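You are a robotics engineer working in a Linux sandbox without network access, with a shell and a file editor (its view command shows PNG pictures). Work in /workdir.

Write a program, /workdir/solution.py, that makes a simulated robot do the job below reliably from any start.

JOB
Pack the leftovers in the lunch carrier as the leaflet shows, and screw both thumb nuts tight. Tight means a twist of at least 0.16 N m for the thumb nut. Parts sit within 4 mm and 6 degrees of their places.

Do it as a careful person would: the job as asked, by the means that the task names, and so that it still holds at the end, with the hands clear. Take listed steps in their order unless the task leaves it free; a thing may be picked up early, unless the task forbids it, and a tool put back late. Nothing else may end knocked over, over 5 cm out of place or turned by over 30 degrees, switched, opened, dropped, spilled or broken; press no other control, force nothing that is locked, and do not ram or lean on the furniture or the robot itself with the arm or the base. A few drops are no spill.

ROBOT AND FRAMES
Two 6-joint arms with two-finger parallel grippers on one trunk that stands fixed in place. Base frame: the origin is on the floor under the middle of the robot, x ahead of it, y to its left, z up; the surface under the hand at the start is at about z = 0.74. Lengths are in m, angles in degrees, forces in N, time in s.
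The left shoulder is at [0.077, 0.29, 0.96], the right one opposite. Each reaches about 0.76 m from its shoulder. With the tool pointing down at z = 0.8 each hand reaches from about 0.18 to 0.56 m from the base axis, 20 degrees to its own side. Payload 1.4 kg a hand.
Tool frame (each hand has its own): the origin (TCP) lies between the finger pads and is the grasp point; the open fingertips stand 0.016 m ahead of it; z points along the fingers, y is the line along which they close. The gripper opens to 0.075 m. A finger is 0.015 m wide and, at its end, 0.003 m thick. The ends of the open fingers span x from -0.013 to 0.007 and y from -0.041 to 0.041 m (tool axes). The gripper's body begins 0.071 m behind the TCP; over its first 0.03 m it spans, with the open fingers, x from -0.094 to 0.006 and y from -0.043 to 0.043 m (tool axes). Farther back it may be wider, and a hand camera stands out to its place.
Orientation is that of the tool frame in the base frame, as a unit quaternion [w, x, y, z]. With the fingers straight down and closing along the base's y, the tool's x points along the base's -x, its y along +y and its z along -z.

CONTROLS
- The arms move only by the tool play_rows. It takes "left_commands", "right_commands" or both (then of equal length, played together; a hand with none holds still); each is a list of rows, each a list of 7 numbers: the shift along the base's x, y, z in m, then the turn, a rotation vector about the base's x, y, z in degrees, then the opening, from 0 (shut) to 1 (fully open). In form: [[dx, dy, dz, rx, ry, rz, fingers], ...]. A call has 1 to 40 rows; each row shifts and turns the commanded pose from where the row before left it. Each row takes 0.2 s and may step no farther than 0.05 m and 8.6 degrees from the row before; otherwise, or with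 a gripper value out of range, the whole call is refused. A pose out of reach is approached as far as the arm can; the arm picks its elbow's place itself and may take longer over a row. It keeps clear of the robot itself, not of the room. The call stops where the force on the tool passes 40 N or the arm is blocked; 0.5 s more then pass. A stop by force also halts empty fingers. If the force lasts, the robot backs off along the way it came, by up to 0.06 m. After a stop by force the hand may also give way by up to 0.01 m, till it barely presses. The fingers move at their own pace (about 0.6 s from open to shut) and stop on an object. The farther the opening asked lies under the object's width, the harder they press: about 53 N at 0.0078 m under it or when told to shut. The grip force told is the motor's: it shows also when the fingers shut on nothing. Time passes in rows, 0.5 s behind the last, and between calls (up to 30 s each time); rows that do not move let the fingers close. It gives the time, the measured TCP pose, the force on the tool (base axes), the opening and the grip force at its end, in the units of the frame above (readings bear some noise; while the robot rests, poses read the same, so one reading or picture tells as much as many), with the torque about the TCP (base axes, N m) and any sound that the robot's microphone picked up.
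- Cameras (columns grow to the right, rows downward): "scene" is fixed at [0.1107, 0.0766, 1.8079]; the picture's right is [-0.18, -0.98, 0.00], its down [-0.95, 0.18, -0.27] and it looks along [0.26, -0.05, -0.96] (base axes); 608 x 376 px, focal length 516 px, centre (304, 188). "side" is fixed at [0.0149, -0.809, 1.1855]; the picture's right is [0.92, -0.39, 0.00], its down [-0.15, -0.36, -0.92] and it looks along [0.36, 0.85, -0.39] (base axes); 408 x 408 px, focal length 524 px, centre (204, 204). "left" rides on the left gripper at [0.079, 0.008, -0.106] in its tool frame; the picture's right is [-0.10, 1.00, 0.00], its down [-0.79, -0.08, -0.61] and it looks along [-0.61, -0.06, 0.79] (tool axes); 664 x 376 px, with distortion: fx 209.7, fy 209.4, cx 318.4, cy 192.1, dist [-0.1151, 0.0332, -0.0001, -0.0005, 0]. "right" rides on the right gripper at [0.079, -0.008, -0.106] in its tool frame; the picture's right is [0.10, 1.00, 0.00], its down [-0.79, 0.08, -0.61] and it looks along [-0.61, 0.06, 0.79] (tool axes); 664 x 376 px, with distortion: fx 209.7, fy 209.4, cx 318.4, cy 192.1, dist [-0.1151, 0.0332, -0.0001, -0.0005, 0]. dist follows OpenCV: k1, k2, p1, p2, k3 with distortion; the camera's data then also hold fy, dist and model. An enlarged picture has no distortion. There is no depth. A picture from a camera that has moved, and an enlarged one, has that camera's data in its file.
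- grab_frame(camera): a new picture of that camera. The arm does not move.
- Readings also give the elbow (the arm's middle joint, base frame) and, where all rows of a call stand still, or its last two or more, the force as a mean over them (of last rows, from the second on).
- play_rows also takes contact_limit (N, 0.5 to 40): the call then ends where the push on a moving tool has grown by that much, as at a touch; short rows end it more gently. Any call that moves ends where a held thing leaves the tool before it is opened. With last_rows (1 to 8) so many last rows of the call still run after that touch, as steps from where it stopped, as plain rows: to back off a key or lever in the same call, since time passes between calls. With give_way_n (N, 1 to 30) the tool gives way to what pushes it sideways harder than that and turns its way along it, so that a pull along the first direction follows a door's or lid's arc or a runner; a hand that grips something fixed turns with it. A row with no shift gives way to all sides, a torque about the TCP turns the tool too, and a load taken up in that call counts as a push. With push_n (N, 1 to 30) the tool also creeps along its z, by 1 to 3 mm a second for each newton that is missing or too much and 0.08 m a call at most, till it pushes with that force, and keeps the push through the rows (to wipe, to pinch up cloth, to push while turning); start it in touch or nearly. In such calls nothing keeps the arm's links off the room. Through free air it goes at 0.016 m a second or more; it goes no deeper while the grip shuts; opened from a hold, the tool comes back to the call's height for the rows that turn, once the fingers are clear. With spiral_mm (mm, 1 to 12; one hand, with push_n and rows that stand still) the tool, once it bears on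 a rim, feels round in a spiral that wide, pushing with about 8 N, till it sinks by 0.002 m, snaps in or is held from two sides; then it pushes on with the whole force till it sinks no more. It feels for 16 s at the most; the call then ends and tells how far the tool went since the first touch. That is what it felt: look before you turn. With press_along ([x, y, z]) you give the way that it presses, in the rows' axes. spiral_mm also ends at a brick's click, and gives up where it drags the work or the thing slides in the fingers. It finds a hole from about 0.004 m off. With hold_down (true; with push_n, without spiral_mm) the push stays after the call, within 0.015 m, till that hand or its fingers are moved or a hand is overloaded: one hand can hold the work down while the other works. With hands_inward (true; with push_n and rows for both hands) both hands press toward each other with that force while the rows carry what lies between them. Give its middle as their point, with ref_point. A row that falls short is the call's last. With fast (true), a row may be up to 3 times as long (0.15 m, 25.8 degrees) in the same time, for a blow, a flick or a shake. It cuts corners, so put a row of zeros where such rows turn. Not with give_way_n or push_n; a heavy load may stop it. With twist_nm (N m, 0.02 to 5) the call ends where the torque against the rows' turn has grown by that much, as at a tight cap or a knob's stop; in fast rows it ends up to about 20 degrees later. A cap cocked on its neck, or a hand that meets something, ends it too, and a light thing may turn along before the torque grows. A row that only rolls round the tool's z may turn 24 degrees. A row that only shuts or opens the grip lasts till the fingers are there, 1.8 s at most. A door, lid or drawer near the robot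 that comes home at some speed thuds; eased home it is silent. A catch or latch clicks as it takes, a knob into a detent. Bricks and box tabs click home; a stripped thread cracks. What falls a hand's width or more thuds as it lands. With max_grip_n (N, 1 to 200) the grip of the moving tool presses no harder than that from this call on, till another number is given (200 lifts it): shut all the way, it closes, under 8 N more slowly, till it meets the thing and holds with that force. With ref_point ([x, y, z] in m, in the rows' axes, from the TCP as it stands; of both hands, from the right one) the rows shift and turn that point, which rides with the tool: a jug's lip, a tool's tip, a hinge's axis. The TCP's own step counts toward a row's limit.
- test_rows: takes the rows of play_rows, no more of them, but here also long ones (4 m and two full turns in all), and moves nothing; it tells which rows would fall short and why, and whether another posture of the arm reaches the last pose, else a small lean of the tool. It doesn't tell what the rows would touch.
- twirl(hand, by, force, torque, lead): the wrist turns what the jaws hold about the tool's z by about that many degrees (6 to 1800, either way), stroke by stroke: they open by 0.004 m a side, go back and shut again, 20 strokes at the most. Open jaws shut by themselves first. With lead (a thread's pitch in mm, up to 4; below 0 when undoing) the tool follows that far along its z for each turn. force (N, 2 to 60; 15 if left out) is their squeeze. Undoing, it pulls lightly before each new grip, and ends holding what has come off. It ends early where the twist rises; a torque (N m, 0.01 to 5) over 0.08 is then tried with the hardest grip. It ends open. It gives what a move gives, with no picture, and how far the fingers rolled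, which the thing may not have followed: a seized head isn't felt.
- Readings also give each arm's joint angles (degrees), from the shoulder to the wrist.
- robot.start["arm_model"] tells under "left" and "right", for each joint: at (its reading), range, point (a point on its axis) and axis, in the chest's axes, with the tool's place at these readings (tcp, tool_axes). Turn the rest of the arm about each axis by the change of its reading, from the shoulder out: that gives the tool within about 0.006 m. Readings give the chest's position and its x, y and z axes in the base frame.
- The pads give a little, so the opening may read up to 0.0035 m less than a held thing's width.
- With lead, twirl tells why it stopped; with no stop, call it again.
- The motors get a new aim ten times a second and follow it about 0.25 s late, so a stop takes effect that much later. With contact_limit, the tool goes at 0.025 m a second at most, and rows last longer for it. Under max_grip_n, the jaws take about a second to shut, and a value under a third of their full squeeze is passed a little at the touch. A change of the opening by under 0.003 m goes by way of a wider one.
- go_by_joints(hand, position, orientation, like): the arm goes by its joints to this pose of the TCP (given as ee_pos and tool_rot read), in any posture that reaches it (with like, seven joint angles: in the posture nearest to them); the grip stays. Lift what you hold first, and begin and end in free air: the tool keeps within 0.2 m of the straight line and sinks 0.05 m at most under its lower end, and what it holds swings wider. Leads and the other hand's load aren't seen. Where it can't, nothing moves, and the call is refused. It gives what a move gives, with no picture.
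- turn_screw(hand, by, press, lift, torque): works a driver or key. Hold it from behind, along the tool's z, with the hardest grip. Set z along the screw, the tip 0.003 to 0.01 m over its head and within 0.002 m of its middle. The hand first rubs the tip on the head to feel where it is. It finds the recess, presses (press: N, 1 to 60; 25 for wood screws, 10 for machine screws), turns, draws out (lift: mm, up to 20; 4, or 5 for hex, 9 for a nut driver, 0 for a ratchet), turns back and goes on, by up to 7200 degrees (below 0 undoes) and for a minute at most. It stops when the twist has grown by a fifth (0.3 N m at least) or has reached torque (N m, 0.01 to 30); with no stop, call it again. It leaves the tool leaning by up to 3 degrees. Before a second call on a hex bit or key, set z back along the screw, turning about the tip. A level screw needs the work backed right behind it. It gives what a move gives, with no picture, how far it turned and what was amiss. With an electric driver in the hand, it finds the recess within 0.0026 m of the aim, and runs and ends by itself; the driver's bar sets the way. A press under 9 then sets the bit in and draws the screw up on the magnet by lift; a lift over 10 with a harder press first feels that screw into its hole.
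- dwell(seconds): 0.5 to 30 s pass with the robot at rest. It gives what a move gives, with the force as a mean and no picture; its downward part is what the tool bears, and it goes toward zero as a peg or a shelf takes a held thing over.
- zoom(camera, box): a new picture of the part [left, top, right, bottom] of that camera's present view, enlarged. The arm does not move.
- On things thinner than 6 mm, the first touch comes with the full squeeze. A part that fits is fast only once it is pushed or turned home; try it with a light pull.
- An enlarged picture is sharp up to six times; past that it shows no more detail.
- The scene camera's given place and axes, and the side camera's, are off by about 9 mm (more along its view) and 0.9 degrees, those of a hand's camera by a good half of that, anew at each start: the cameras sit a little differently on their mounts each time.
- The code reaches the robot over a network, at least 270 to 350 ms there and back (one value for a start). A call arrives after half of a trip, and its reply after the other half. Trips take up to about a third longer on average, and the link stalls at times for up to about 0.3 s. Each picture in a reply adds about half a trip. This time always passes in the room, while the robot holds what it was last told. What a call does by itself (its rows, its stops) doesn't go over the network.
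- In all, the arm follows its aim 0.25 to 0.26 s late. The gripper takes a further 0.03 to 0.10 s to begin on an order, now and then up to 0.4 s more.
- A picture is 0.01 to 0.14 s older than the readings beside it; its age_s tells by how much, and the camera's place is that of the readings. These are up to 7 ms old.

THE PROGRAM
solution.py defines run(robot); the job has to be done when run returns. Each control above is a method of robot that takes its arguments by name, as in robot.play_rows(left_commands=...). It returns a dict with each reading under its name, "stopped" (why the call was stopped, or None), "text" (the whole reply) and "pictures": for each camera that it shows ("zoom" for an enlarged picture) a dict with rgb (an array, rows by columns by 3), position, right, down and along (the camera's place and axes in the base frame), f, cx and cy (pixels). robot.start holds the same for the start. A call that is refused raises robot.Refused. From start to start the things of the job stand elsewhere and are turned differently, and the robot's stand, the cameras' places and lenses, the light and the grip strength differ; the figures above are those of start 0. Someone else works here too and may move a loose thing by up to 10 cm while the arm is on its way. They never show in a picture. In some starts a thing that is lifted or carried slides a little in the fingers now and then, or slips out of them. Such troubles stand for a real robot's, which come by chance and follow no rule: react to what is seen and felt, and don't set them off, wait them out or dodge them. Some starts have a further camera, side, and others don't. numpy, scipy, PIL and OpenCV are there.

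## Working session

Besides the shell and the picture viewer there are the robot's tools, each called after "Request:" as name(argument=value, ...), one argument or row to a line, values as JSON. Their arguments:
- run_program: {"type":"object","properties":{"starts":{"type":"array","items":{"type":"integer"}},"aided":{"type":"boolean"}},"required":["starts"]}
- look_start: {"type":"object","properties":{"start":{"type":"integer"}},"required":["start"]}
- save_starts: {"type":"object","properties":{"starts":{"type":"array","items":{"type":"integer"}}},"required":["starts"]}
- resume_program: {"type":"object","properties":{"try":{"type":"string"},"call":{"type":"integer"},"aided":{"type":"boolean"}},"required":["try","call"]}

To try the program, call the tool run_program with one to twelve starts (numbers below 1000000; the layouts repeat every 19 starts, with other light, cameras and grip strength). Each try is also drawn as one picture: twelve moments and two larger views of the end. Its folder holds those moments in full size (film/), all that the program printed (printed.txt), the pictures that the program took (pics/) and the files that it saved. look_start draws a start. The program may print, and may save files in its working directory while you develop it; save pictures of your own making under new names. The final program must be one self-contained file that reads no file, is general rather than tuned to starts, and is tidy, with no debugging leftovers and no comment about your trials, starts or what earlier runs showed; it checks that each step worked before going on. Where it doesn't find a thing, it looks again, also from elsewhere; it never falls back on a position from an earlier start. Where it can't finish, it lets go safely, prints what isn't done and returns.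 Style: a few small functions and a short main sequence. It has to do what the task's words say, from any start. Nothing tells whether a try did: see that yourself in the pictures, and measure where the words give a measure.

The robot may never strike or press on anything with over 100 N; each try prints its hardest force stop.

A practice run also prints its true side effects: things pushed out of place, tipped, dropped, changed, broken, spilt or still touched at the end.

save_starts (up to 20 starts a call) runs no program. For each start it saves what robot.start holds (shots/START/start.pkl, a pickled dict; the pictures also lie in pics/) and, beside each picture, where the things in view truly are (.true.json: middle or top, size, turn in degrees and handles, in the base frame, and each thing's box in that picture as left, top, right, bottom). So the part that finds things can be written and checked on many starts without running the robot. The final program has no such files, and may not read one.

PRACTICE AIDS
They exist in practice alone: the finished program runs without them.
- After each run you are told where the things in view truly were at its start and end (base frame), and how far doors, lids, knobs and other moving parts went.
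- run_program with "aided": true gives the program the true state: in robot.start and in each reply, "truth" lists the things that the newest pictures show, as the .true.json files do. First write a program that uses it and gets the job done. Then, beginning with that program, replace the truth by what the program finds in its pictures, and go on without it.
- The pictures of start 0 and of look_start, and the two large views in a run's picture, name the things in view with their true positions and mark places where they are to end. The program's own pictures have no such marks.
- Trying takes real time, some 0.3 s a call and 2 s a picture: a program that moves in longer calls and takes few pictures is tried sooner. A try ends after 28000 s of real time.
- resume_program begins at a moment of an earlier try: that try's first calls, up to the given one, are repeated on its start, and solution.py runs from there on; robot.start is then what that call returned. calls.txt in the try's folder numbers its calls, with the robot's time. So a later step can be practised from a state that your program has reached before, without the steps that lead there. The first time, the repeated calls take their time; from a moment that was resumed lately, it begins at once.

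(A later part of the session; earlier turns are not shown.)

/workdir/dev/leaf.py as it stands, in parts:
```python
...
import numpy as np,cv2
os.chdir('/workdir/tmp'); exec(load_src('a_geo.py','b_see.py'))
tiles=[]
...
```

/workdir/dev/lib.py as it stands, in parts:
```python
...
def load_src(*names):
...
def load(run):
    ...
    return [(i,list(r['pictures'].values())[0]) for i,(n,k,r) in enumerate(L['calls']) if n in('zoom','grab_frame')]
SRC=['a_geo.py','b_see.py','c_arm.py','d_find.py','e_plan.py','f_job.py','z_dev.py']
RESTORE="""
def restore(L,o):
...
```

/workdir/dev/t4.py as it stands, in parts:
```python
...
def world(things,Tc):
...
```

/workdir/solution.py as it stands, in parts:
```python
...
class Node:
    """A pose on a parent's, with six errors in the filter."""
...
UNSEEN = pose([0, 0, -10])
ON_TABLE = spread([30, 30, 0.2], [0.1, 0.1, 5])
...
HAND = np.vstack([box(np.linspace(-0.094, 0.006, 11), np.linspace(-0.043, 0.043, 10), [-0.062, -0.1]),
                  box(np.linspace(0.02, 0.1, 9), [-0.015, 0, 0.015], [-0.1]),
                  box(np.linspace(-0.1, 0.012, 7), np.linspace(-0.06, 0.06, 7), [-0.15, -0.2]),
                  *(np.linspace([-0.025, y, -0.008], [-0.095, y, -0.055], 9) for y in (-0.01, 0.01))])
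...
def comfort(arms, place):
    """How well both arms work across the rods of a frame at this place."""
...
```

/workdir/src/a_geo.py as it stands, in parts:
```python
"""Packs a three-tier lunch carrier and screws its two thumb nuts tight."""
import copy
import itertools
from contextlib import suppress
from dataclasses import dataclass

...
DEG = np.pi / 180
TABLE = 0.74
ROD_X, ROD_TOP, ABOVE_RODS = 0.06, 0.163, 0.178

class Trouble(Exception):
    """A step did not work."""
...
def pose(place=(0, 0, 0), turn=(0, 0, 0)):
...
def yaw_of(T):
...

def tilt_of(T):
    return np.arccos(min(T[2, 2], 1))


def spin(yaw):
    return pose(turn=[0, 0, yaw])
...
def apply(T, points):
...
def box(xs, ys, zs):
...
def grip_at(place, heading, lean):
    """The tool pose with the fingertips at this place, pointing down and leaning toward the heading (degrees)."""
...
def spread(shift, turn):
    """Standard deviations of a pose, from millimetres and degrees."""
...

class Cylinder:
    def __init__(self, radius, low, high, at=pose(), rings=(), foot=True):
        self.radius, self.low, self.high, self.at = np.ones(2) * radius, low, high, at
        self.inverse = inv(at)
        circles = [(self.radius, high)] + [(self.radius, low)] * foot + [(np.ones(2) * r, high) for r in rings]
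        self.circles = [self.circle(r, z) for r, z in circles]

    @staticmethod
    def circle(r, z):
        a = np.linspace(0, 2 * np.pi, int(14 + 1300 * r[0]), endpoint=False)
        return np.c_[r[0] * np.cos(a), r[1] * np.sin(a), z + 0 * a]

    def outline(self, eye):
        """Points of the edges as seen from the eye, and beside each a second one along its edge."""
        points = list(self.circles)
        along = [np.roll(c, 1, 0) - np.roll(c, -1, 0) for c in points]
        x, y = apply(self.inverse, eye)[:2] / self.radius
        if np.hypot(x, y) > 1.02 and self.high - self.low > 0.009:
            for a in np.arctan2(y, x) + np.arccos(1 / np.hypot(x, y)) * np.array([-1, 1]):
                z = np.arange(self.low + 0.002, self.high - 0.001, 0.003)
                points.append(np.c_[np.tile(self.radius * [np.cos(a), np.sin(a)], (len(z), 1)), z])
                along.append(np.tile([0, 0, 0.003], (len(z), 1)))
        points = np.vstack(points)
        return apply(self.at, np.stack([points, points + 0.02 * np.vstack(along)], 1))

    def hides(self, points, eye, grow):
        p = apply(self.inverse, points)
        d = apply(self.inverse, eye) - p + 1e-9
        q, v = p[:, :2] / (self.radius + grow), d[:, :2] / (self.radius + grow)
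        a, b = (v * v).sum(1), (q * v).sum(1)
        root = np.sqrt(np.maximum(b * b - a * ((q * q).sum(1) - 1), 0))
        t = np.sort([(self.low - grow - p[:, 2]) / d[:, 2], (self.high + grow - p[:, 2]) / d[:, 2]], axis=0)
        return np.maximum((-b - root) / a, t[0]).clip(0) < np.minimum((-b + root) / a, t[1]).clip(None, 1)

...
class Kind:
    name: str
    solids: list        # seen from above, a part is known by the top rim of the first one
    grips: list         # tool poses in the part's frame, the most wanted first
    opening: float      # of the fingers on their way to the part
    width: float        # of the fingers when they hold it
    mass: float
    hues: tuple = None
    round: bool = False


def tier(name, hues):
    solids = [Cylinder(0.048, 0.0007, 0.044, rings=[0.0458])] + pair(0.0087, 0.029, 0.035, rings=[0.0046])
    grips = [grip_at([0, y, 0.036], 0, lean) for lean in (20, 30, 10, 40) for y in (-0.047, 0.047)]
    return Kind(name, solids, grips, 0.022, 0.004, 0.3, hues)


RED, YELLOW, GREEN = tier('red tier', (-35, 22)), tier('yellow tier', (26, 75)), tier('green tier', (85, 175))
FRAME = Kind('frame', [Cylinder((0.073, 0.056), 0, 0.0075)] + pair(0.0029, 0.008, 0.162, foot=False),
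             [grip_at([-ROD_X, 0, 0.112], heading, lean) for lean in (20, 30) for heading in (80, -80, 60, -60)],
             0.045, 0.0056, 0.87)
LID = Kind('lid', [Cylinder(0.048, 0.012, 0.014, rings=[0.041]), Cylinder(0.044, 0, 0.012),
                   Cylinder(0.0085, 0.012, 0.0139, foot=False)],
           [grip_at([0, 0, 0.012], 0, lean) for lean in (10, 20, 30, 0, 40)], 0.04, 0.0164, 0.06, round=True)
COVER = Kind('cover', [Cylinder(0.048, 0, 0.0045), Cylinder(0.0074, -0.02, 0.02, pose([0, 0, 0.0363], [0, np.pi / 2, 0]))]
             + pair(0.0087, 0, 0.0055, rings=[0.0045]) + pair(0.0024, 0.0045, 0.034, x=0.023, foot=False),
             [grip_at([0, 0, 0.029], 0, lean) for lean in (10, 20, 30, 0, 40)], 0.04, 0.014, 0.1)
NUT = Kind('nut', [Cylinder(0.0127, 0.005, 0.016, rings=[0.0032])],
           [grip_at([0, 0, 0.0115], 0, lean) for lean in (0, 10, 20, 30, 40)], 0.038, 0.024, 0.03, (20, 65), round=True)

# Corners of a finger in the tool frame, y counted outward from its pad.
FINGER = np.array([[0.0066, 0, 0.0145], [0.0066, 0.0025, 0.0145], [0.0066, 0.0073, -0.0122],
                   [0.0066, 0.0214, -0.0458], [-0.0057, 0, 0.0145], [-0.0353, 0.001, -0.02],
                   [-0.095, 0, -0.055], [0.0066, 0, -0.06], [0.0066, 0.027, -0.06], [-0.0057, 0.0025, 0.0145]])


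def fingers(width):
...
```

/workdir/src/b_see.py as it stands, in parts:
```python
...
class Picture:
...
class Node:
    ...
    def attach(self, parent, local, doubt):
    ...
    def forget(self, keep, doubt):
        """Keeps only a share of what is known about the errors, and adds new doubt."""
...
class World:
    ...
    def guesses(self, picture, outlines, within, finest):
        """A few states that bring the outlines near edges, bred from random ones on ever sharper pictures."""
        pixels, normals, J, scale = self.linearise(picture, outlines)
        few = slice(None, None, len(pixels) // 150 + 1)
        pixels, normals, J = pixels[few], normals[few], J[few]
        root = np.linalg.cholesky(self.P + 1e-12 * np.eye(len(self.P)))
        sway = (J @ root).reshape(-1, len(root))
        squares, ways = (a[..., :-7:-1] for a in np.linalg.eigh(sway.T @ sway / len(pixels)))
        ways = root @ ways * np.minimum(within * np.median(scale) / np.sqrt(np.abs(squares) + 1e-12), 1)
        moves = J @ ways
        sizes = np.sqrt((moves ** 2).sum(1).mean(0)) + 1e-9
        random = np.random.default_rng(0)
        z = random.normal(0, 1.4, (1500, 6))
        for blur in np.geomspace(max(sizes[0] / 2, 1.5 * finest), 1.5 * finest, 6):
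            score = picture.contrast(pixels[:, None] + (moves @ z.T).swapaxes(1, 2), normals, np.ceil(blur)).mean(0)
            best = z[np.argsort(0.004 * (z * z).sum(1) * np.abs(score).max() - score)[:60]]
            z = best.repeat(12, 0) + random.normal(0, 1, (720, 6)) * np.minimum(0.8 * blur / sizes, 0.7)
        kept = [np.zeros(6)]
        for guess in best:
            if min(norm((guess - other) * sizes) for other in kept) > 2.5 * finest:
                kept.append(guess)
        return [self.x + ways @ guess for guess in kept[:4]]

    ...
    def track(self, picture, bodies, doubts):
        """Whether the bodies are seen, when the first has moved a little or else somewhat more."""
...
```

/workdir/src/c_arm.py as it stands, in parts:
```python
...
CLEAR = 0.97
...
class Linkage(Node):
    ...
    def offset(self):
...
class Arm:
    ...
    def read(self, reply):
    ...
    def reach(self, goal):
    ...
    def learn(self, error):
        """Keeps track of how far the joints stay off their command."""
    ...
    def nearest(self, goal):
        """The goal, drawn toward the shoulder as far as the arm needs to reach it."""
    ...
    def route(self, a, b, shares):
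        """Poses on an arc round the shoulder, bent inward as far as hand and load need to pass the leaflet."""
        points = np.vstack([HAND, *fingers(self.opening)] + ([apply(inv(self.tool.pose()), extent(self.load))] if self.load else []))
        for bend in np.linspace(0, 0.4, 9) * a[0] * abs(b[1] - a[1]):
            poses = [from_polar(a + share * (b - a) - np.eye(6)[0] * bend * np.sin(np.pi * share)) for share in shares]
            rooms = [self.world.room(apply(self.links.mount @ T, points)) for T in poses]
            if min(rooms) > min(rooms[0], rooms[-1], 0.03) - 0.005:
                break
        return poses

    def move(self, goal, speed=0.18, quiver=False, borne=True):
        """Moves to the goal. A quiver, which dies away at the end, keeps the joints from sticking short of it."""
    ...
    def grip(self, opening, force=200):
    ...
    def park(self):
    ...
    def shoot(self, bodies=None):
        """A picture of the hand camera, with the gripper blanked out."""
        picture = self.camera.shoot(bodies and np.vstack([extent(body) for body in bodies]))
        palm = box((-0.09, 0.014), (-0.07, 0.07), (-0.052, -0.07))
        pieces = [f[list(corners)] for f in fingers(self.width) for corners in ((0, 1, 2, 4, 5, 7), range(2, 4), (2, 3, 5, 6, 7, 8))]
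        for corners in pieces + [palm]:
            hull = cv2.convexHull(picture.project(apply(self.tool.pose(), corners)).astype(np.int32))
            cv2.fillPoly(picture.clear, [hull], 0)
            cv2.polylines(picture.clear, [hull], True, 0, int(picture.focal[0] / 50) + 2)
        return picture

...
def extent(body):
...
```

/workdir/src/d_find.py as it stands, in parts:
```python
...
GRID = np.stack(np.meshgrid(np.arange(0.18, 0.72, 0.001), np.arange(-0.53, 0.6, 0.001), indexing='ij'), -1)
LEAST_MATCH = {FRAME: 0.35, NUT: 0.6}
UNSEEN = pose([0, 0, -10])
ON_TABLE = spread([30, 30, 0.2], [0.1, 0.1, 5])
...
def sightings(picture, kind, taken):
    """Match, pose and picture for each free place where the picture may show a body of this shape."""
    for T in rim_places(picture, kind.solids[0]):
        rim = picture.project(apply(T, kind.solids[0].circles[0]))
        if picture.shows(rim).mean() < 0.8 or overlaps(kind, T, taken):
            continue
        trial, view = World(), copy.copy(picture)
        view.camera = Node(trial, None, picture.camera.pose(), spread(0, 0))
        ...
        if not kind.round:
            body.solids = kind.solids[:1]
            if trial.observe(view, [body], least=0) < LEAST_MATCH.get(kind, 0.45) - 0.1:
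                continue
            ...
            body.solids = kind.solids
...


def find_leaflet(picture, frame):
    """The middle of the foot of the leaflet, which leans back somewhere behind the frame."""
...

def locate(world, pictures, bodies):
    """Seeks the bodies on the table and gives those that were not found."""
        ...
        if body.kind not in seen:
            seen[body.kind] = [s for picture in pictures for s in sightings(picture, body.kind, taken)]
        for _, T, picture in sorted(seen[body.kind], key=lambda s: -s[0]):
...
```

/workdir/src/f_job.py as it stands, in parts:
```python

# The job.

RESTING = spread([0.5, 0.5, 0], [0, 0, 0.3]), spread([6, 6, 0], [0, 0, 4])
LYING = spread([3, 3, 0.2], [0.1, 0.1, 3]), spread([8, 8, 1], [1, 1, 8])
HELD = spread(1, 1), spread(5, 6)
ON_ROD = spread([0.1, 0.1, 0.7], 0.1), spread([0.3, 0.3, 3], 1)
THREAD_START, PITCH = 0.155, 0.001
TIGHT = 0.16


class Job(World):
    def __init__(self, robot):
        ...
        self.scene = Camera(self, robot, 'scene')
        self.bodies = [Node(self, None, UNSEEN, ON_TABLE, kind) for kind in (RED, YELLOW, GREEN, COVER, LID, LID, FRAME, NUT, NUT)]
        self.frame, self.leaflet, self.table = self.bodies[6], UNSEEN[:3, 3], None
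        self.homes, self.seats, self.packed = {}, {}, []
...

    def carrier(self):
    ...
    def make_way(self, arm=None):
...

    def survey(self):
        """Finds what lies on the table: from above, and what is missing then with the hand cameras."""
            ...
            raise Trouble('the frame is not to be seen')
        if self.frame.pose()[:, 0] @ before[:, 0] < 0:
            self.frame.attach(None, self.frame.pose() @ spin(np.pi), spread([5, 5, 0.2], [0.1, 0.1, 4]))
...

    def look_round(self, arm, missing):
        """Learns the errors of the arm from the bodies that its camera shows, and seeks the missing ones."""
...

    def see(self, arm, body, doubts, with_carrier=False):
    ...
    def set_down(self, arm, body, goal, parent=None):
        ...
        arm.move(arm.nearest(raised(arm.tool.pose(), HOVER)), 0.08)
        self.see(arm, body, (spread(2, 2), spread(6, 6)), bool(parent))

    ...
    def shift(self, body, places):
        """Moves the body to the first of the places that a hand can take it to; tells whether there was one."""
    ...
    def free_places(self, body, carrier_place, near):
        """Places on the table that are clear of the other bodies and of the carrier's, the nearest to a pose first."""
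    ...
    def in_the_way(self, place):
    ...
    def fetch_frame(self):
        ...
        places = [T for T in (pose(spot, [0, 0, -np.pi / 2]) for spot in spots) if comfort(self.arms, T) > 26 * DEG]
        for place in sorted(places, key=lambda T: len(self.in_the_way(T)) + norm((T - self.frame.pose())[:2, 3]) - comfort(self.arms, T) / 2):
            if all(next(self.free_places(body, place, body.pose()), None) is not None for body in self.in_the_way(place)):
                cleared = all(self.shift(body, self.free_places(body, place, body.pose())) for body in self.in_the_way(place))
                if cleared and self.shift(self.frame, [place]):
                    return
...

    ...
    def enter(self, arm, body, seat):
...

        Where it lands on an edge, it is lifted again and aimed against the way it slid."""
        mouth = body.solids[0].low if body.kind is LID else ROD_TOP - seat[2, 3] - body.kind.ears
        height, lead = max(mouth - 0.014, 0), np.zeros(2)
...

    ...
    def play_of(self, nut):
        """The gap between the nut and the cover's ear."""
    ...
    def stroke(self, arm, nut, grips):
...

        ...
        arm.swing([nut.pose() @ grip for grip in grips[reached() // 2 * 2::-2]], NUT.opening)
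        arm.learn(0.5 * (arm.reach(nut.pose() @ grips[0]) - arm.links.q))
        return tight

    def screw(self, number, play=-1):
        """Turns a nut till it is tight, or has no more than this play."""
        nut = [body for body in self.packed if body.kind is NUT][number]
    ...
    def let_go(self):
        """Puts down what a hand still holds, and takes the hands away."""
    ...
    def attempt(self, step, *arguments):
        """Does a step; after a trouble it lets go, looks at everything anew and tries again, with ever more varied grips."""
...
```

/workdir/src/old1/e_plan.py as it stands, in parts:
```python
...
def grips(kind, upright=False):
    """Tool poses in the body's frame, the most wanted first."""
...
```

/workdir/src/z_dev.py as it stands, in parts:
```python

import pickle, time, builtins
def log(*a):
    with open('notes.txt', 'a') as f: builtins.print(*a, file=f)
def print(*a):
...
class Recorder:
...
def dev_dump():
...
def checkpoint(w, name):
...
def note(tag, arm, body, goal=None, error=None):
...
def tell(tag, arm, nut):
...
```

```bash
cd /workdir/src; python3 - <<'E'
s=open('f_job.py').read()
s=s.replace("        if self.frame.pose()[:, 0] @ before[:, 0] < 0:","        if self.packed and self.frame.pose()[:, 0] @ before[:, 0] < 0:")
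s=s.replace("mouth = body.solids[0].low if body.kind is LID else","mouth = LID_PLUG if body.kind is LID else")
s=s.replace('''        arm.learn(0.5 * (arm.reach(nut.pose() @ grips[0]) - arm.links.q))
''','''        arm.learn(0.5 * (arm.reach(nut.pose() @ grips[0]) - arm.links.q))
        if not free:
            self.frame.forget(1, NUDGED)
            self.see(arm, nut, ON_ROD, True)
''')
s=s.replace("THREAD_START, PITCH","NUDGED = spread([3, 3, 0], [0, 0, 4])\nTHREAD_START, PITCH")
open('f_job.py','w').write(s)
s=open('a_geo.py').read()
s=s.replace("ROD_X, ROD_TOP, ABOVE_RODS = 0.06, 0.163, 0.178","ROD_X, ROD_TOP, ABOVE_RODS, LID_PLUG = 0.06, 0.163, 0.178, 0.012")
s=s.replace("    round: bool = False\n","    round: bool = False\n    ears: float = 0     # height of their underside\n")
s=s.replace("0.022, 0.004, 0.3, hues)","0.022, 0.004, 0.3, hues, ears=0.029)")
open('a_geo.py','w').write(s)
s=open('b_see.py').read()
s=s.replace("        root = np.linalg.cholesky(self.P + 1e-12 * np.eye(len(self.P)))\n","        variances, axes = np.linalg.eigh(self.P)\n        root = axes * np.sqrt(variances.clip(1e-12))\n")
open('b_see.py','w').write(s)
E
sed -n 250,345p f_job.py; which pyflakes pylint flake8 vulture; python3 -c "import pyflakes" ; awk '{ if (length($0)>130) print FILENAME": "FNR": "length($0) }' a_geo.py b_see.py c_arm.py d_find.py e_plan.py f_job.py
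```

```text
        if kind is NUT:
            body.attach(self.frame, seat, spread([0.2, 0.2, 1], 0.2))
        self.packed.append(body)

    def play_of(self, nut):
        """The gap between the nut and the cover's ear."""
        cover = next(body for body in self.packed if body.kind is COVER)
        return (inv(cover.pose()) @ nut.pose())[2, 3] - 0.0052

    def strain(self, arm, nut, room):
        """Turns the held nut on in small steps; tells whether it bears well over the asked twist."""
        grip, twists = inv(nut.pose()) @ arm.tool.pose(), []
        for angle in np.arange(0, min(room, 24), 1.2):
            arm.swing([nut.pose() @ spin(-a * DEG) @ grip for a in (angle, angle + 1.2)], 0, rest=8, max_grip_n=200)
            twists.append(arm.twist - np.median(arm.idle_twists or [0.15]))
            if twists[-1] > 2.6 * TIGHT or sum(twist > 1.8 * TIGHT for twist in twists) == 4:
                return True
        return False

    def stroke(self, arm, nut, grips):
        """Turns the nut by up to a quarter turn and goes back; tells whether it is tight."""
        def reached():
            return min(range(2, len(grips)), key=lambda i: norm(nut.pose() @ grips[i] - arm.tool.pose()))

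        loose = self.play_of(nut) > 0.0005
        tools = [raised(nut.pose() @ grip, -0.001) for grip in grips[::1 + loose]]
        free = arm.swing(tools, 0, max_grip_n=35, twist_nm=2 * TIGHT)
        if not arm.holds(nut):
            raise Trouble('the fingers missed the nut')
        if free and loose:
            arm.idle_twists.append(arm.twist)
        tight = not free and self.strain(arm, nut, 90 - STEP * reached())
        nut.local = raised(nut.local, -PITCH * STEP * reached() / 360)
        arm.swing([nut.pose() @ grip for grip in grips[reached() // 2 * 2::-2]], NUT.opening)
        arm.learn(0.5 * (arm.reach(nut.pose() @ grips[0]) - arm.links.q))
        if not free:
            self.frame.forget(1, NUDGED)
            self.see(arm, nut, ON_ROD, True)
        return tight

    def screw(self, number, play=-1):
        """Turns a nut till it is tight, or has no more than this play."""
        nut = [body for body in self.packed if body.kind is NUT][number]
        arm, grips = choose_stroke(self.arms, nut)
        self.approach(arm, nut, grips[0], ON_ROD)
        for count in range(1, 81):
            if self.play_of(nut) < play or self.stroke(arm, nut, grips):
                break
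            if count % 4 == 0:
                self.see(arm, nut, ON_ROD, True)
        else:
            raise Trouble('the nut does not get tight')
        self.see(arm, nut, ON_ROD, True)
        arm.move(arm.nearest(raised(arm.tool.pose(), HOVER)), 0.08)
        if self.play_of(nut) > max(play, 0) + 0.001:
            raise Trouble('the nut is not down on the cover')

    def put_back(self, arm, body):
        """Leaves the held body on its seat if it is there, or else where it was taken from."""
        if self.sits(body):
            return self.set_down(arm, body, self.frame.pose() @ self.seats[body], self.frame)
        self.carry(arm, body, self.homes[body])
        arm.settle(raised(self.homes[body], 0.015) @ inv(body.offset()), 0.004, 0.12)
        self.set_down(arm, body, self.homes[body])

    def let_go(self):
        """Puts down what a hand still holds, and takes the hands away."""
        for arm in self.arms:
            for _ in range(3):
                if arm.load and arm.holds(arm.load):
                    with suppress(Trouble):
                        self.put_back(arm, arm.load)
            if arm.load:
                arm.load.attach(None, arm.load.pose(), ON_TABLE)
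                arm.load = None
            if arm.opening == 0:
                arm.grip(min(arm.width + 0.018, 0.075))
        self.make_way()

    def attempt(self, step, *arguments):
        """Does a step; after a trouble it lets go, looks at everything anew and tries again, with ever more varied grips."""
        for tries, self.waver in enumerate((0, 0, 0.2, 0.4, 0.5, 0.6, 0.6)):
            try:
                if tries:
                    self.let_go()
                    self.survey()
                step(*arguments)
                return True
            except (Trouble, self.robot.Refused) as trouble:
                print('Trouble:', trouble)
        return False
c_arm.py: 151: 133
c_arm.py: 217: 133
f_job.py: 20: 131
f_job.py: 154: 142which: no pyflakes in (/usr/local/sbin:/usr/local/bin:/usr/sbin:/usr/bin:/sbin:/bin)
which: no pylint in (/usr/local/sbin:/usr/local/bin:/usr/sbin:/usr/bin:/sbin:/bin)
which: no flake8 in (/usr/local/sbin:/usr/local/bin:/usr/sbin:/usr/bin:/sbin:/bin)
which: no vulture in (/usr/local/sbin:/usr/local/bin:/usr/sbin:/usr/bin:/sbin:/bin)
Traceback (most recent call last):
  File "<string>", line 1, in <module>
    import pyflakes
ModuleNotFoundError: No module named 'pyflakes'
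```

```bash
cd /workdir/src; cat > g_main.py <<'E'
def run(robot):
    job = Job(robot)
    steps = [('finding the parts', job.survey)]
    steps += [(f'packing the {kind.name}', job.pack, kind, pose([0, 0, height])) for kind, height in STACK]
    steps += [('putting on a nut', job.pack, NUT, pose([x, 0, THREAD_START])) for x in (-ROD_X, ROD_X)]
    steps += [('running nut 1 down', job.screw, 0, SNUG)]
    steps += [(f'tightening nut {number + 1}', job.screw, number) for number in (1, 0, 1)]
    while steps and job.attempt(*steps[0][1:]):
        del steps[0]
    with suppress(Trouble, robot.Refused):
        job.let_go()
    print('Not done: ' + ', '.join(step[0] for step in steps) if steps else 'Done.')
E
cat > z_wrap.py <<'E'

def _wrap(cls, name, before=None, after=None):
    f = getattr(cls, name)
    def g(s, *a, **k):
        if before: before(s, *a, **k)
        r = f(s, *a, **k)
        if after: after(s, r, *a, **k)
        return r
    setattr(cls, name, g)
_lean = lambda grip: round(np.degrees(np.arccos(-grip[2, 2])))
_wrap(Job, 'approach', after=lambda s, r, arm, body, grip, d: note('at grip', arm, body, body.pose() @ grip))
_wrap(Job, 'pick', lambda s, arm, body, grip: log('pack', body, arm.hand, np.round(grip[:3, 3], 3), _lean(grip)), lambda s, r, arm, body, grip: note('lifted', arm, body, error=grip @ body.offset()))
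_wrap(Job, 'put_on_table', lambda s, arm, body, goal: log('shift', body, arm.hand, np.round(goal[:2, 3], 3)))
_wrap(Job, 'set_down', after=lambda s, r, arm, body, goal, parent=None: note('released', arm, body, error=inv(goal) @ body.pose()))
_wrap(Job, 'align', after=lambda s, r, arm, body, seat, within: note('align', arm, body, error=inv(s.frame.pose() @ seat) @ body.pose()))
_wrap(Job, 'lower', after=lambda s, r, arm, body, seat, lead=0: note('lower', arm, body, error=inv(s.frame.pose() @ seat) @ body.pose()))
_wrap(Job, 'attempt', lambda s, step, *a: checkpoint(s, step.__name__ + ' ' + ' '.join(getattr(x, 'name', str(x) if np.isscalar(x) else '') for x in a)))
_wrap(Job, 'screw', lambda s, n, *a: (CTX.update(nut=[b for b in s.packed if b.kind is NUT][n]), log('screw', n)))
_wrap(Job, 'see', after=lambda s, r, arm, body, doubts, *a: doubts is ON_ROD and note('play %.1f' % (1000 * s.play_of(body)), arm, body))
_wrap(Arm, 'swing', after=lambda s, r, goals, opening, rest=0, **k: k and tell('fwd ' if 'twist_nm' in k else 'c 0.0 %.2f' % (s.twist - np.median(s.idle_twists or [0.15])), s, CTX['nut']))
_run = run
def run(robot):
    try: _run(Recorder(robot))
    finally: dev_dump()
E
cat > build.sh <<'E'
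#!/bin/bash
# dev build; ./build.sh final gives the plain program
cd /workdir/src; core="a_geo.py b_see.py c_arm.py d_find.py e_plan.py f_job.py g_main.py"
if [ "$1" = final ]; then ./mk.sh $core; else ./mk.sh $core z_dev.py z_wrap.py "$@"; fi
E
python3 - <<'E'
s=open('f_job.py').read()
s=s.replace("THREAD_START, PITCH = 0.155, 0.001\nTIGHT = 0.16\n","THREAD_START, PITCH, SNUG = 0.155, 0.001, 0.0018\nTIGHT = 0.16\n")
s=s.replace("# The job.\n\n","""# The job.

# The leaflet's order, and the height of each part's seat over the foot of the frame.
STACK = [(RED, 0.0095), (LID, 0.0415), (YELLOW, 0.055), (LID, 0.087), (GREEN, 0.1005), (COVER, 0.1443)]
""")
open('f_job.py','w').write(s)
E
./build.sh final; wc ../solution.py; python3 - <<'E'
import ast,re,collections
src=open('/workdir/solution.py').read(); t=ast.parse(src)
names=collections.Counter(re.findall(r'[A-Za-z_]\w*',src))
for n in ast.walk(t):
    if isinstance(n,(ast.FunctionDef,ast.ClassDef)) and names[n.name]<2: print('unused def',n.name)
    if isinstance(n,ast.Name) and isinstance(n.ctx,ast.Store) and names[n.id]<2: print('unused',n.id)
    if isinstance(n,ast.Attribute) and isinstance(n.ctx,ast.Store) and names[n.attr]<2: print('unused attr',n.attr)
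    if isinstance(n,ast.alias) and names[n.asname or n.name]<2: print('unused import',n.name)
for f in ast.walk(t):
    if isinstance(f,ast.FunctionDef):
        used=collections.Counter(n.id for n in ast.walk(f) if isinstance(n,ast.Name) and isinstance(n.ctx,ast.Load))
        for a in f.args.args:
            if a.arg!='self' and not used[a.arg]: print('unused arg',f.name,a.arg)
        for n in ast.walk(f):
            if isinstance(n,ast.Name) and isinstance(n.ctx,ast.Store) and not used[n.id] and n.id!='_': print('unused local',f.name,n.id)
        if f.end_lineno-f.lineno>20: print('long',f.name,f.end_lineno-f.lineno+1)
E
```

```text
 1162  7131 57200 ../solution.py
unused def tilt_of
unused def run
unused def __str__
long guesses 23
long survey 22
```

```bash
cd /workdir/src; python3 - <<'E'
def sub(fn,*pairs):
    s=open(fn).read()
    for a,b in pairs:
        assert s.count(a)==1,(fn,a,s.count(a))
        s=s.replace(a,b)
    open(fn,'w').write(s)
sub('a_geo.py',('''def tilt_of(T):
    return np.arccos(min(T[2, 2], 1))


''',''),
('"""Packs a three-tier lunch carrier and screws its two thumb nuts tight."""','''"""Packs a three-tier lunch carrier and screws its two thumb nuts tight.

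The outlines of the parts are fitted to the camera pictures. Each part is taken to its seat under the eye of the
hand camera, and the nuts are turned stroke by stroke till they bear the twist."""'''),
('class Cylinder:\n','class Cylinder:\n    """A round or oval solid; rings are further edges on its top."""\n\n'),
('    def hides(self, points, eye, grow):\n','    def hides(self, points, eye, grow):\n        """Which of the points it hides from the eye, when grown by this much."""\n'),
)
s=open('z_dev.py').read().replace("import pickle, time, builtins\n","import pickle, time, builtins\ntilt_of = lambda T: np.arccos(min(T[2, 2], 1))\n"); open('z_dev.py','w').write(s)
sub('c_arm.py',
('''        points = np.vstack([HAND, *fingers(self.opening)] + ([apply(inv(self.tool.pose()), extent(self.load))] if self.load else []))
''','''        points = np.vstack([HAND, *fingers(self.opening)])
        if self.load:
            points = np.vstack([points, apply(inv(self.tool.pose()), extent(self.load))])
'''),
('''        pieces = [f[list(corners)] for f in fingers(self.width) for corners in ((0, 1, 2, 4, 5, 7), range(2, 4), (2, 3, 5, 6, 7, 8))]
        for corners in pieces + [palm]:
''','''        for corners in [finger[piece] for finger in fingers(self.width) for piece in FINGER_PIECES] + [palm]:
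'''),
)
sub('a_geo.py',('# Corners of a finger in the tool frame, y counted outward from its pad.','# Corners of a finger in the tool frame, y counted outward from its pad, and its convex pieces.'),
('''[-0.0057, 0.0025, 0.0145]])
''','''[-0.0057, 0.0025, 0.0145]])
FINGER_PIECES = [0, 1, 2, 4, 5, 7], [2, 3], [2, 3, 5, 6, 7, 8]
'''))
sub('f_job.py',
('''        self.bodies = [Node(self, None, UNSEEN, ON_TABLE, kind) for kind in (RED, YELLOW, GREEN, COVER, LID, LID, FRAME, NUT, NUT)]
''','''        kinds = RED, YELLOW, GREEN, COVER, LID, LID, FRAME, NUT, NUT
        self.bodies = [Node(self, None, UNSEEN, ON_TABLE, kind) for kind in kinds]
'''),
('''        for place in sorted(places, key=lambda T: len(self.in_the_way(T)) + norm((T - self.frame.pose())[:2, 3]) - comfort(self.arms, T) / 2):
''','''        places.sort(key=lambda T: len(self.in_the_way(T)) + norm((T - self.frame.pose())[:2, 3]) - comfort(self.arms, T) / 2)
        for place in places:
'''),
)
E
grep -n "FINGER\b\|FINGER\[" *.py | grep -v old; ./build.sh final; awk '{ if (length($0)>125) print FNR": "length($0)": "$0 }' ../solution.py
```

```text
a_geo.py:157:FINGER = np.array([[0.0066, 0, 0.0145], [0.0066, 0.0025, 0.0145], [0.0066, 0.0073, -0.0122],
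a_geo.py:164:    return [(FINGER + [0, width / 2, 0]) * [1, side, 1] for side in (-1, 1)]
215: 129:             self.fields[blur] = cv2.GaussianBlur(self.fields[0] / (norm(self.fields[0], axis=2)[..., None] + 0.04), (0, 0), blur)
705: 129:     points = np.vstack([apply(T @ s.at, s.circles[0][::2] * share) for s in kind.solids for share in ([1, 1, 1], [0.5, 0.5, 1])])
967: 126:         spots = box(np.arange(self.table[0][0] + 0.05, self.leaflet[0] - 0.085, 0.01), np.arange(-0.04, 0.061, 0.01), [TABLE])
972: 126:                 cleared = all(self.shift(body, self.free_places(body, place, body.pose())) for body in self.in_the_way(place))
```

```bash
cd /workdir/src; python3 - <<'E'
def sub(fn,*pairs):
    s=open(fn).read()
    for a,b in pairs:
        assert s.count(a)==1,(fn,a,s.count(a))
        s=s.replace(a,b)
    open(fn,'w').write(s)
sub('b_see.py',('''            self.fields[blur] = cv2.GaussianBlur(self.fields[0] / (norm(self.fields[0], axis=2)[..., None] + 0.04), (0, 0), blur)
''','''            softened = self.fields[0] / (norm(self.fields[0], axis=2)[..., None] + 0.04)
            self.fields[blur] = cv2.GaussianBlur(softened, (0, 0), blur)
'''))
sub('d_find.py',('''    points = np.vstack([apply(T @ s.at, s.circles[0][::2] * share) for s in kind.solids for share in ([1, 1, 1], [0.5, 0.5, 1])])
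''','''    points = np.vstack([apply(T @ s.at, s.circles[0][::2] * [size, size, 1]) for s in kind.solids for size in (1, 0.5)])
'''))
sub('f_job.py',('''        spots = box(np.arange(self.table[0][0] + 0.05, self.leaflet[0] - 0.085, 0.01), np.arange(-0.04, 0.061, 0.01), [TABLE])
''','''        front, back = self.table[0][0] + 0.05, self.leaflet[0] - 0.085
        spots = box(np.arange(front, back, 0.01), np.arange(-0.04, 0.061, 0.01), [TABLE])
'''),
('''            if all(next(self.free_places(body, place, body.pose()), None) is not None for body in self.in_the_way(place)):
                cleared = all(self.shift(body, self.free_places(body, place, body.pose())) for body in self.in_the_way(place))
''','''            blocking = self.in_the_way(place)
            if all(next(self.free_places(body, place, body.pose()), None) is not None for body in blocking):
                cleared = all(self.shift(body, self.free_places(body, place, body.pose())) for body in blocking)
'''))
E
./build.sh; cd /workdir/dev; cat > reloc.py <<'E'
# offline: can the packed frame be found again from the scene pictures, when its estimate is far off?
from lib import *
exec(load_src(*SRC)); exec(RESTORE)
import re
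for run in sys.argv[1:]:
    L=load(run); C=L['calls']
    firsts=[i for i in range(30,len(C)-2) if all(C[i+k][0]=='zoom' and C[i+k][1].get('camera')=='scene' for k in range(3))]
    for c in firsts:
        o=[o for o in L['obs'] if o['call']>=c and o['cam']=='scene'][0]
        w,_,_=restore(L,o)
        pics=[Picture(C[c+k][2]['pictures']['zoom'],w.scene) for k in range(3)]
        before=w.frame.pose(); tr=[t for t in C[c+1][2]['truth'] if t['name']=='carrier frame'][0]
        w.frame.attach(None,pose([0.03,0.05,0])@before,spread(1,1))
        loose=[b for b in w.bodies if not b.parent]
        tracked=len(w.carrier())>1 and w.track(pics[1],w.carrier(),RESTING)
        missing=locate(w,pics,loose); T=w.frame.pose()
        print(run,c,'packed',len(w.carrier())-1,'tracked',tracked,'missing',[str(b) for b in missing],(1000*(T[:2,3]-tr['centre'][:2])).round(1),round((yaw_of(T)/DEG-tr['yaw']+90)%180-90,1))
E
python3 reloc.py 023_start20 023_start22 023_start29 023_start30 023_start36 023_start7 023_start28
```

```text
-1 023_start20 138 packed 1 tracked False missing [] [-2.   7.1] 0.7
-1 023_start20 458 packed 8 tracked False missing [] [-2.5  9.4] 8.1
-1 023_start22 69 packed 0 tracked False missing [] [-1.3 -0.3] -0.8
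-1 023_start22 420 packed 8 tracked False missing [] [-215.4   67.9] 25.5
-1 023_start29 179 packed 5 tracked False missing [] [ 0.3 -5.6] -2.0
-1 023_start29 407 packed 8 tracked False missing [] [-0.  -6.2] -0.9
-1 023_start29 468 packed 8 tracked False missing [] [ 2.3 -4.4] -55.1
-1 023_start30 265 packed 5 tracked False missing [] [-2.7  3.7] 31.9
-1 023_start30 475 packed 8 tracked False missing [] [-0.6 -5.5] -66.9
-1 023_start36 100 packed 2 tracked False missing [] [-4.   1.8] -0.1
-1 023_start36 147 packed 3 tracked False missing ['frame'] [-473.   -9.] -87.0
-1 023_start7 110 packed 2 tracked False missing [] [2.9 0.4] 0.8
-1 023_start28 100 packed 1 tracked False missing [] [ 1.1 -1.9] -0.4
```

```bash
cd /workdir/src; grep -l "frame is not" ../runs/*/printed.txt; python3 - <<'E'
def sub(fn,*pairs):
    s=open(fn).read()
    for a,b in pairs:
        assert s.count(a)>=1,(fn,a,s.count(a))
        s=s.replace(a,b)
    open(fn,'w').write(s)
sub('a_geo.py',('from dataclasses import dataclass','from dataclasses import dataclass, replace'),
('''        self.inverse = inv(at)
''',''),
('apply(self.inverse, eye)','apply(inv(self.at), eye)'),('apply(self.inverse, points)','apply(inv(self.at), points)'),
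('''    def outline(self, eye):''','''    def moved(self, T):
        other = copy.copy(self)
        other.at = T @ self.at
        return other

    def outline(self, eye):'''),
("    ears: float = 0     # height of their underside\n","    ears: float = 0     # height of their underside\n    match: float = 0.45  # the least that counts as a sighting\n"),
("0.045, 0.0056, 0.87)","0.045, 0.0056, 0.87, match=0.35)"),
("""           [grip_at([0, 0, 0.0115], 0, lean) for lean in (0, 10, 20, 30, 40)], 0.038, 0.024, 0.03, (20, 65), round=True)""",
"""           [grip_at([0, 0, 0.0115], 0, lean) for lean in (0, 10, 20, 30, 40)],
           0.038, 0.024, 0.03, (20, 65), round=True, match=0.6)"""),
)
sub('d_find.py',("LEAST_MATCH = {FRAME: 0.35, NUT: 0.6}\n",""),("LEAST_MATCH.get(kind, 0.45)","kind.match"),
("def locate(world",'''def laden(body):
    """The kind of the body, with the solids of all that it carries."""
    carried = [solid.moved(b.offset()) for b in body.world.bodies if b.parent is body for solid in b.solids]
    return replace(body.kind, solids=body.solids + carried)


def locate(world'''),
("sightings(picture, body.kind, taken)]","sightings(picture, laden(body), taken)]"))
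E
./build.sh; cd ../dev; time python3 reloc.py 023_start20 023_start22 023_start29 023_start30 023_start36 023_start7 023_start28 023_start34
```

```text
-1 023_start20 138 packed 1 tracked False missing [] [-2.   7.1] 0.7
-1 023_start20 458 packed 8 tracked False missing [] [-2.7  6.1] 0.3
-1 023_start22 69 packed 0 tracked False missing [] [-1.3 -0.3] -0.8
-1 023_start22 420 packed 8 tracked False missing [] [-0.4 -0.3] -1.3
-1 023_start29 179 packed 5 tracked False missing [] [ 0.  -5.5] -1.9
-1 023_start29 407 packed 8 tracked False missing [] [-0.  -6.3] -0.9
-1 023_start29 468 packed 8 tracked False missing [] [-1.8 -5.5] -1.8
-1 023_start30 265 packed 5 tracked False missing [] [-3.8 -2.3] -0.6
-1 023_start30 475 packed 8 tracked False missing [] [-3.6 -2.6] -0.4
-1 023_start36 100 packed 2 tracked False missing [] [-4.   1.8] -0.1
-1 023_start36 147 packed 3 tracked False missing [] [  73.7 -275.6] 69.3
-1 023_start7 110 packed 2 tracked False missing [] [2.9 0.1] 0.5
-1 023_start28 100 packed 1 tracked False missing [] [ 1.6 -1.9] -0.9
-1 023_start34 55 packed 1 tracked False missing [] [-4.4 -1.3] -0.4
real	2m56.068s
user	3m1.640s
sys	0m3.577s
```

```bash
cd /workdir/src; python3 - <<'E'
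s=open('f_job.py').read()
old=s[s.index("    def survey(self):"):s.index("    def look_round")]
new='''    def find_carrier(self, pictures):
        """Whether the partly packed frame is seen, where it was or elsewhere."""
        before = self.frame.pose()
        if self.track(pictures[1], self.carrier(), RESTING):
            return True
        found = not locate(self, pictures, [self.frame])
        if found and self.frame.pose()[:, 0] @ before[:, 0] < 0:
            self.frame.attach(None, self.frame.pose() @ spin(np.pi), spread([4, 4, 0.2], [0.1, 0.1, 3]))
        return found

    def survey(self):
        """Finds what lies on the table: from above, and what is missing then with the hand cameras."""
        self.make_way()
        pictures = [self.scene.shoot(box([0.25, 0.64], [y - 0.22, y + 0.22], [TABLE])) for y in (-0.3, 0.03, 0.36)]
        loose = [body for body in self.bodies if not body.parent]
        if len(self.carrier()) > 1 and self.find_carrier(pictures):
            loose.remove(self.frame)
        missing = locate(self, pictures, loose)
        for arm in self.arms:
            for number, (y, heading, lean) in enumerate(VIEWS):
                if missing or (self.table is None and number < 2):
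                    arm.move(arm.nearest(grip_at([0.36, arm.side * y, CLEAR], arm.side * heading, lean)))
                    missing = self.look_round(arm, missing)
            arm.park()
        if self.frame in missing:
            raise Trouble('the frame is not to be seen')
        if self.table is None:
            points = np.vstack([extent(body) for body in self.bodies if body not in missing])[:, :2]
            self.leaflet, self.table = find_leaflet(self.scene.shoot(), self.frame.pose()), (points.min(0), points.max(0))

'''
s=s.replace(old,new)
old=s[s.index("RESTING = spread"):s.index("class Job")]
new='''THREAD_START, PITCH, SNUG, TIGHT = 0.155, 0.001, 0.0018, 0.16
# Where a hand camera looks round from: y, heading and lean.
VIEWS = (0.24, -10, 10), (0.1, -80, 20), (0.38, 30, 10), (0.05, -30, 0)
# How far a body may have moved since it was last seen: likely, and at the worst.
RESTING = spread([0.5, 0.5, 0], [0, 0, 0.3]), spread([6, 6, 0], [0, 0, 4])
LYING = spread([3, 3, 0.2], [0.1, 0.1, 3]), spread([8, 8, 1], [1, 1, 8])
HELD = spread(1, 1), spread(5, 6)
RELEASED = spread(2, 2), spread(6, 6)
ON_ROD = spread([0.1, 0.1, 0.7], 0.1), spread([0.3, 0.3, 3], 1)


'''
s=s.replace(old,new).replace("(spread(2, 2), spread(6, 6)), bool","RELEASED, bool").replace("self.frame.forget(1, NUDGED)","self.frame.forget(1, spread([3, 3, 0], [0, 0, 4]))")
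open('f_job.py','w').write(s)
E
./build.sh; cd ../dev; python3 - <<'E'
s=open('reloc.py').read()
s=s.replace("""        tracked=len(w.carrier())>1 and w.track(pics[1],w.carrier(),RESTING)
""","""        tracked=len(w.carrier())>1 and w.find_carrier(pics)
        if tracked: loose.remove(w.frame)
""").replace("round((yaw_of(T)/DEG-tr['yaw']+90)%180-90,1))","round((yaw_of(T)/DEG-tr['yaw']+90)%180-90,1),round(T[:,0]@before[:,0],2))")
open('reloc.py','w').write(s)
E
(python3 reloc.py 023_start20 023_start22 023_start29 > /tmp/r1 &  python3 reloc.py  023_start30 023_start36 023_start7 023_start28 023_start34 > /tmp/r2; wait); cat /tmp/r1 /tmp/r2; nproc
```

```text
-1 023_start20 138 packed 1 tracked True missing [] [-2.  7.] 0.7 1.0
-1 023_start20 458 packed 8 tracked True missing [] [-2.7  6.1] 0.3 1.0
-1 023_start22 69 packed 0 tracked False missing [] [-1.3 -0.3] -0.8 1.0
-1 023_start22 420 packed 8 tracked True missing [] [-0.4 -0.3] -1.3 0.99
-1 023_start29 179 packed 5 tracked True missing [] [ 0.1 -5.5] -1.9 1.0
-1 023_start29 407 packed 8 tracked True missing [] [-0.  -6.3] -0.9 1.0
-1 023_start29 468 packed 8 tracked True missing [] [-1.8 -5.5] -1.8 0.99
-1 023_start30 265 packed 5 tracked True missing [] [-3.8 -2.3] -0.6 1.0
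-1 023_start30 475 packed 8 tracked True missing [] [-3.6 -2.6] -0.4 1.0
-1 023_start36 100 packed 2 tracked True missing [] [-4.   1.8] -0.1 1.0
-1 023_start36 147 packed 3 tracked True missing [] [-4.   1.8] 0.4 1.0
-1 023_start7 110 packed 2 tracked True missing [] [2.9 0.1] 0.5 1.0
-1 023_start28 100 packed 1 tracked True missing [] [ 1.6 -1.9] -0.9 1.0
-1 023_start34 55 packed 1 tracked True missing [] [-4.3 -1.3] -0.4 1.0
2
```

```bash
cd /workdir/src; ./build.sh; df -h /workdir | tail -1; du -sh /workdir/runs
```

```text
/dev/vda        252G  7.1G   75G   9% /
5.6G	/workdir/runs
```

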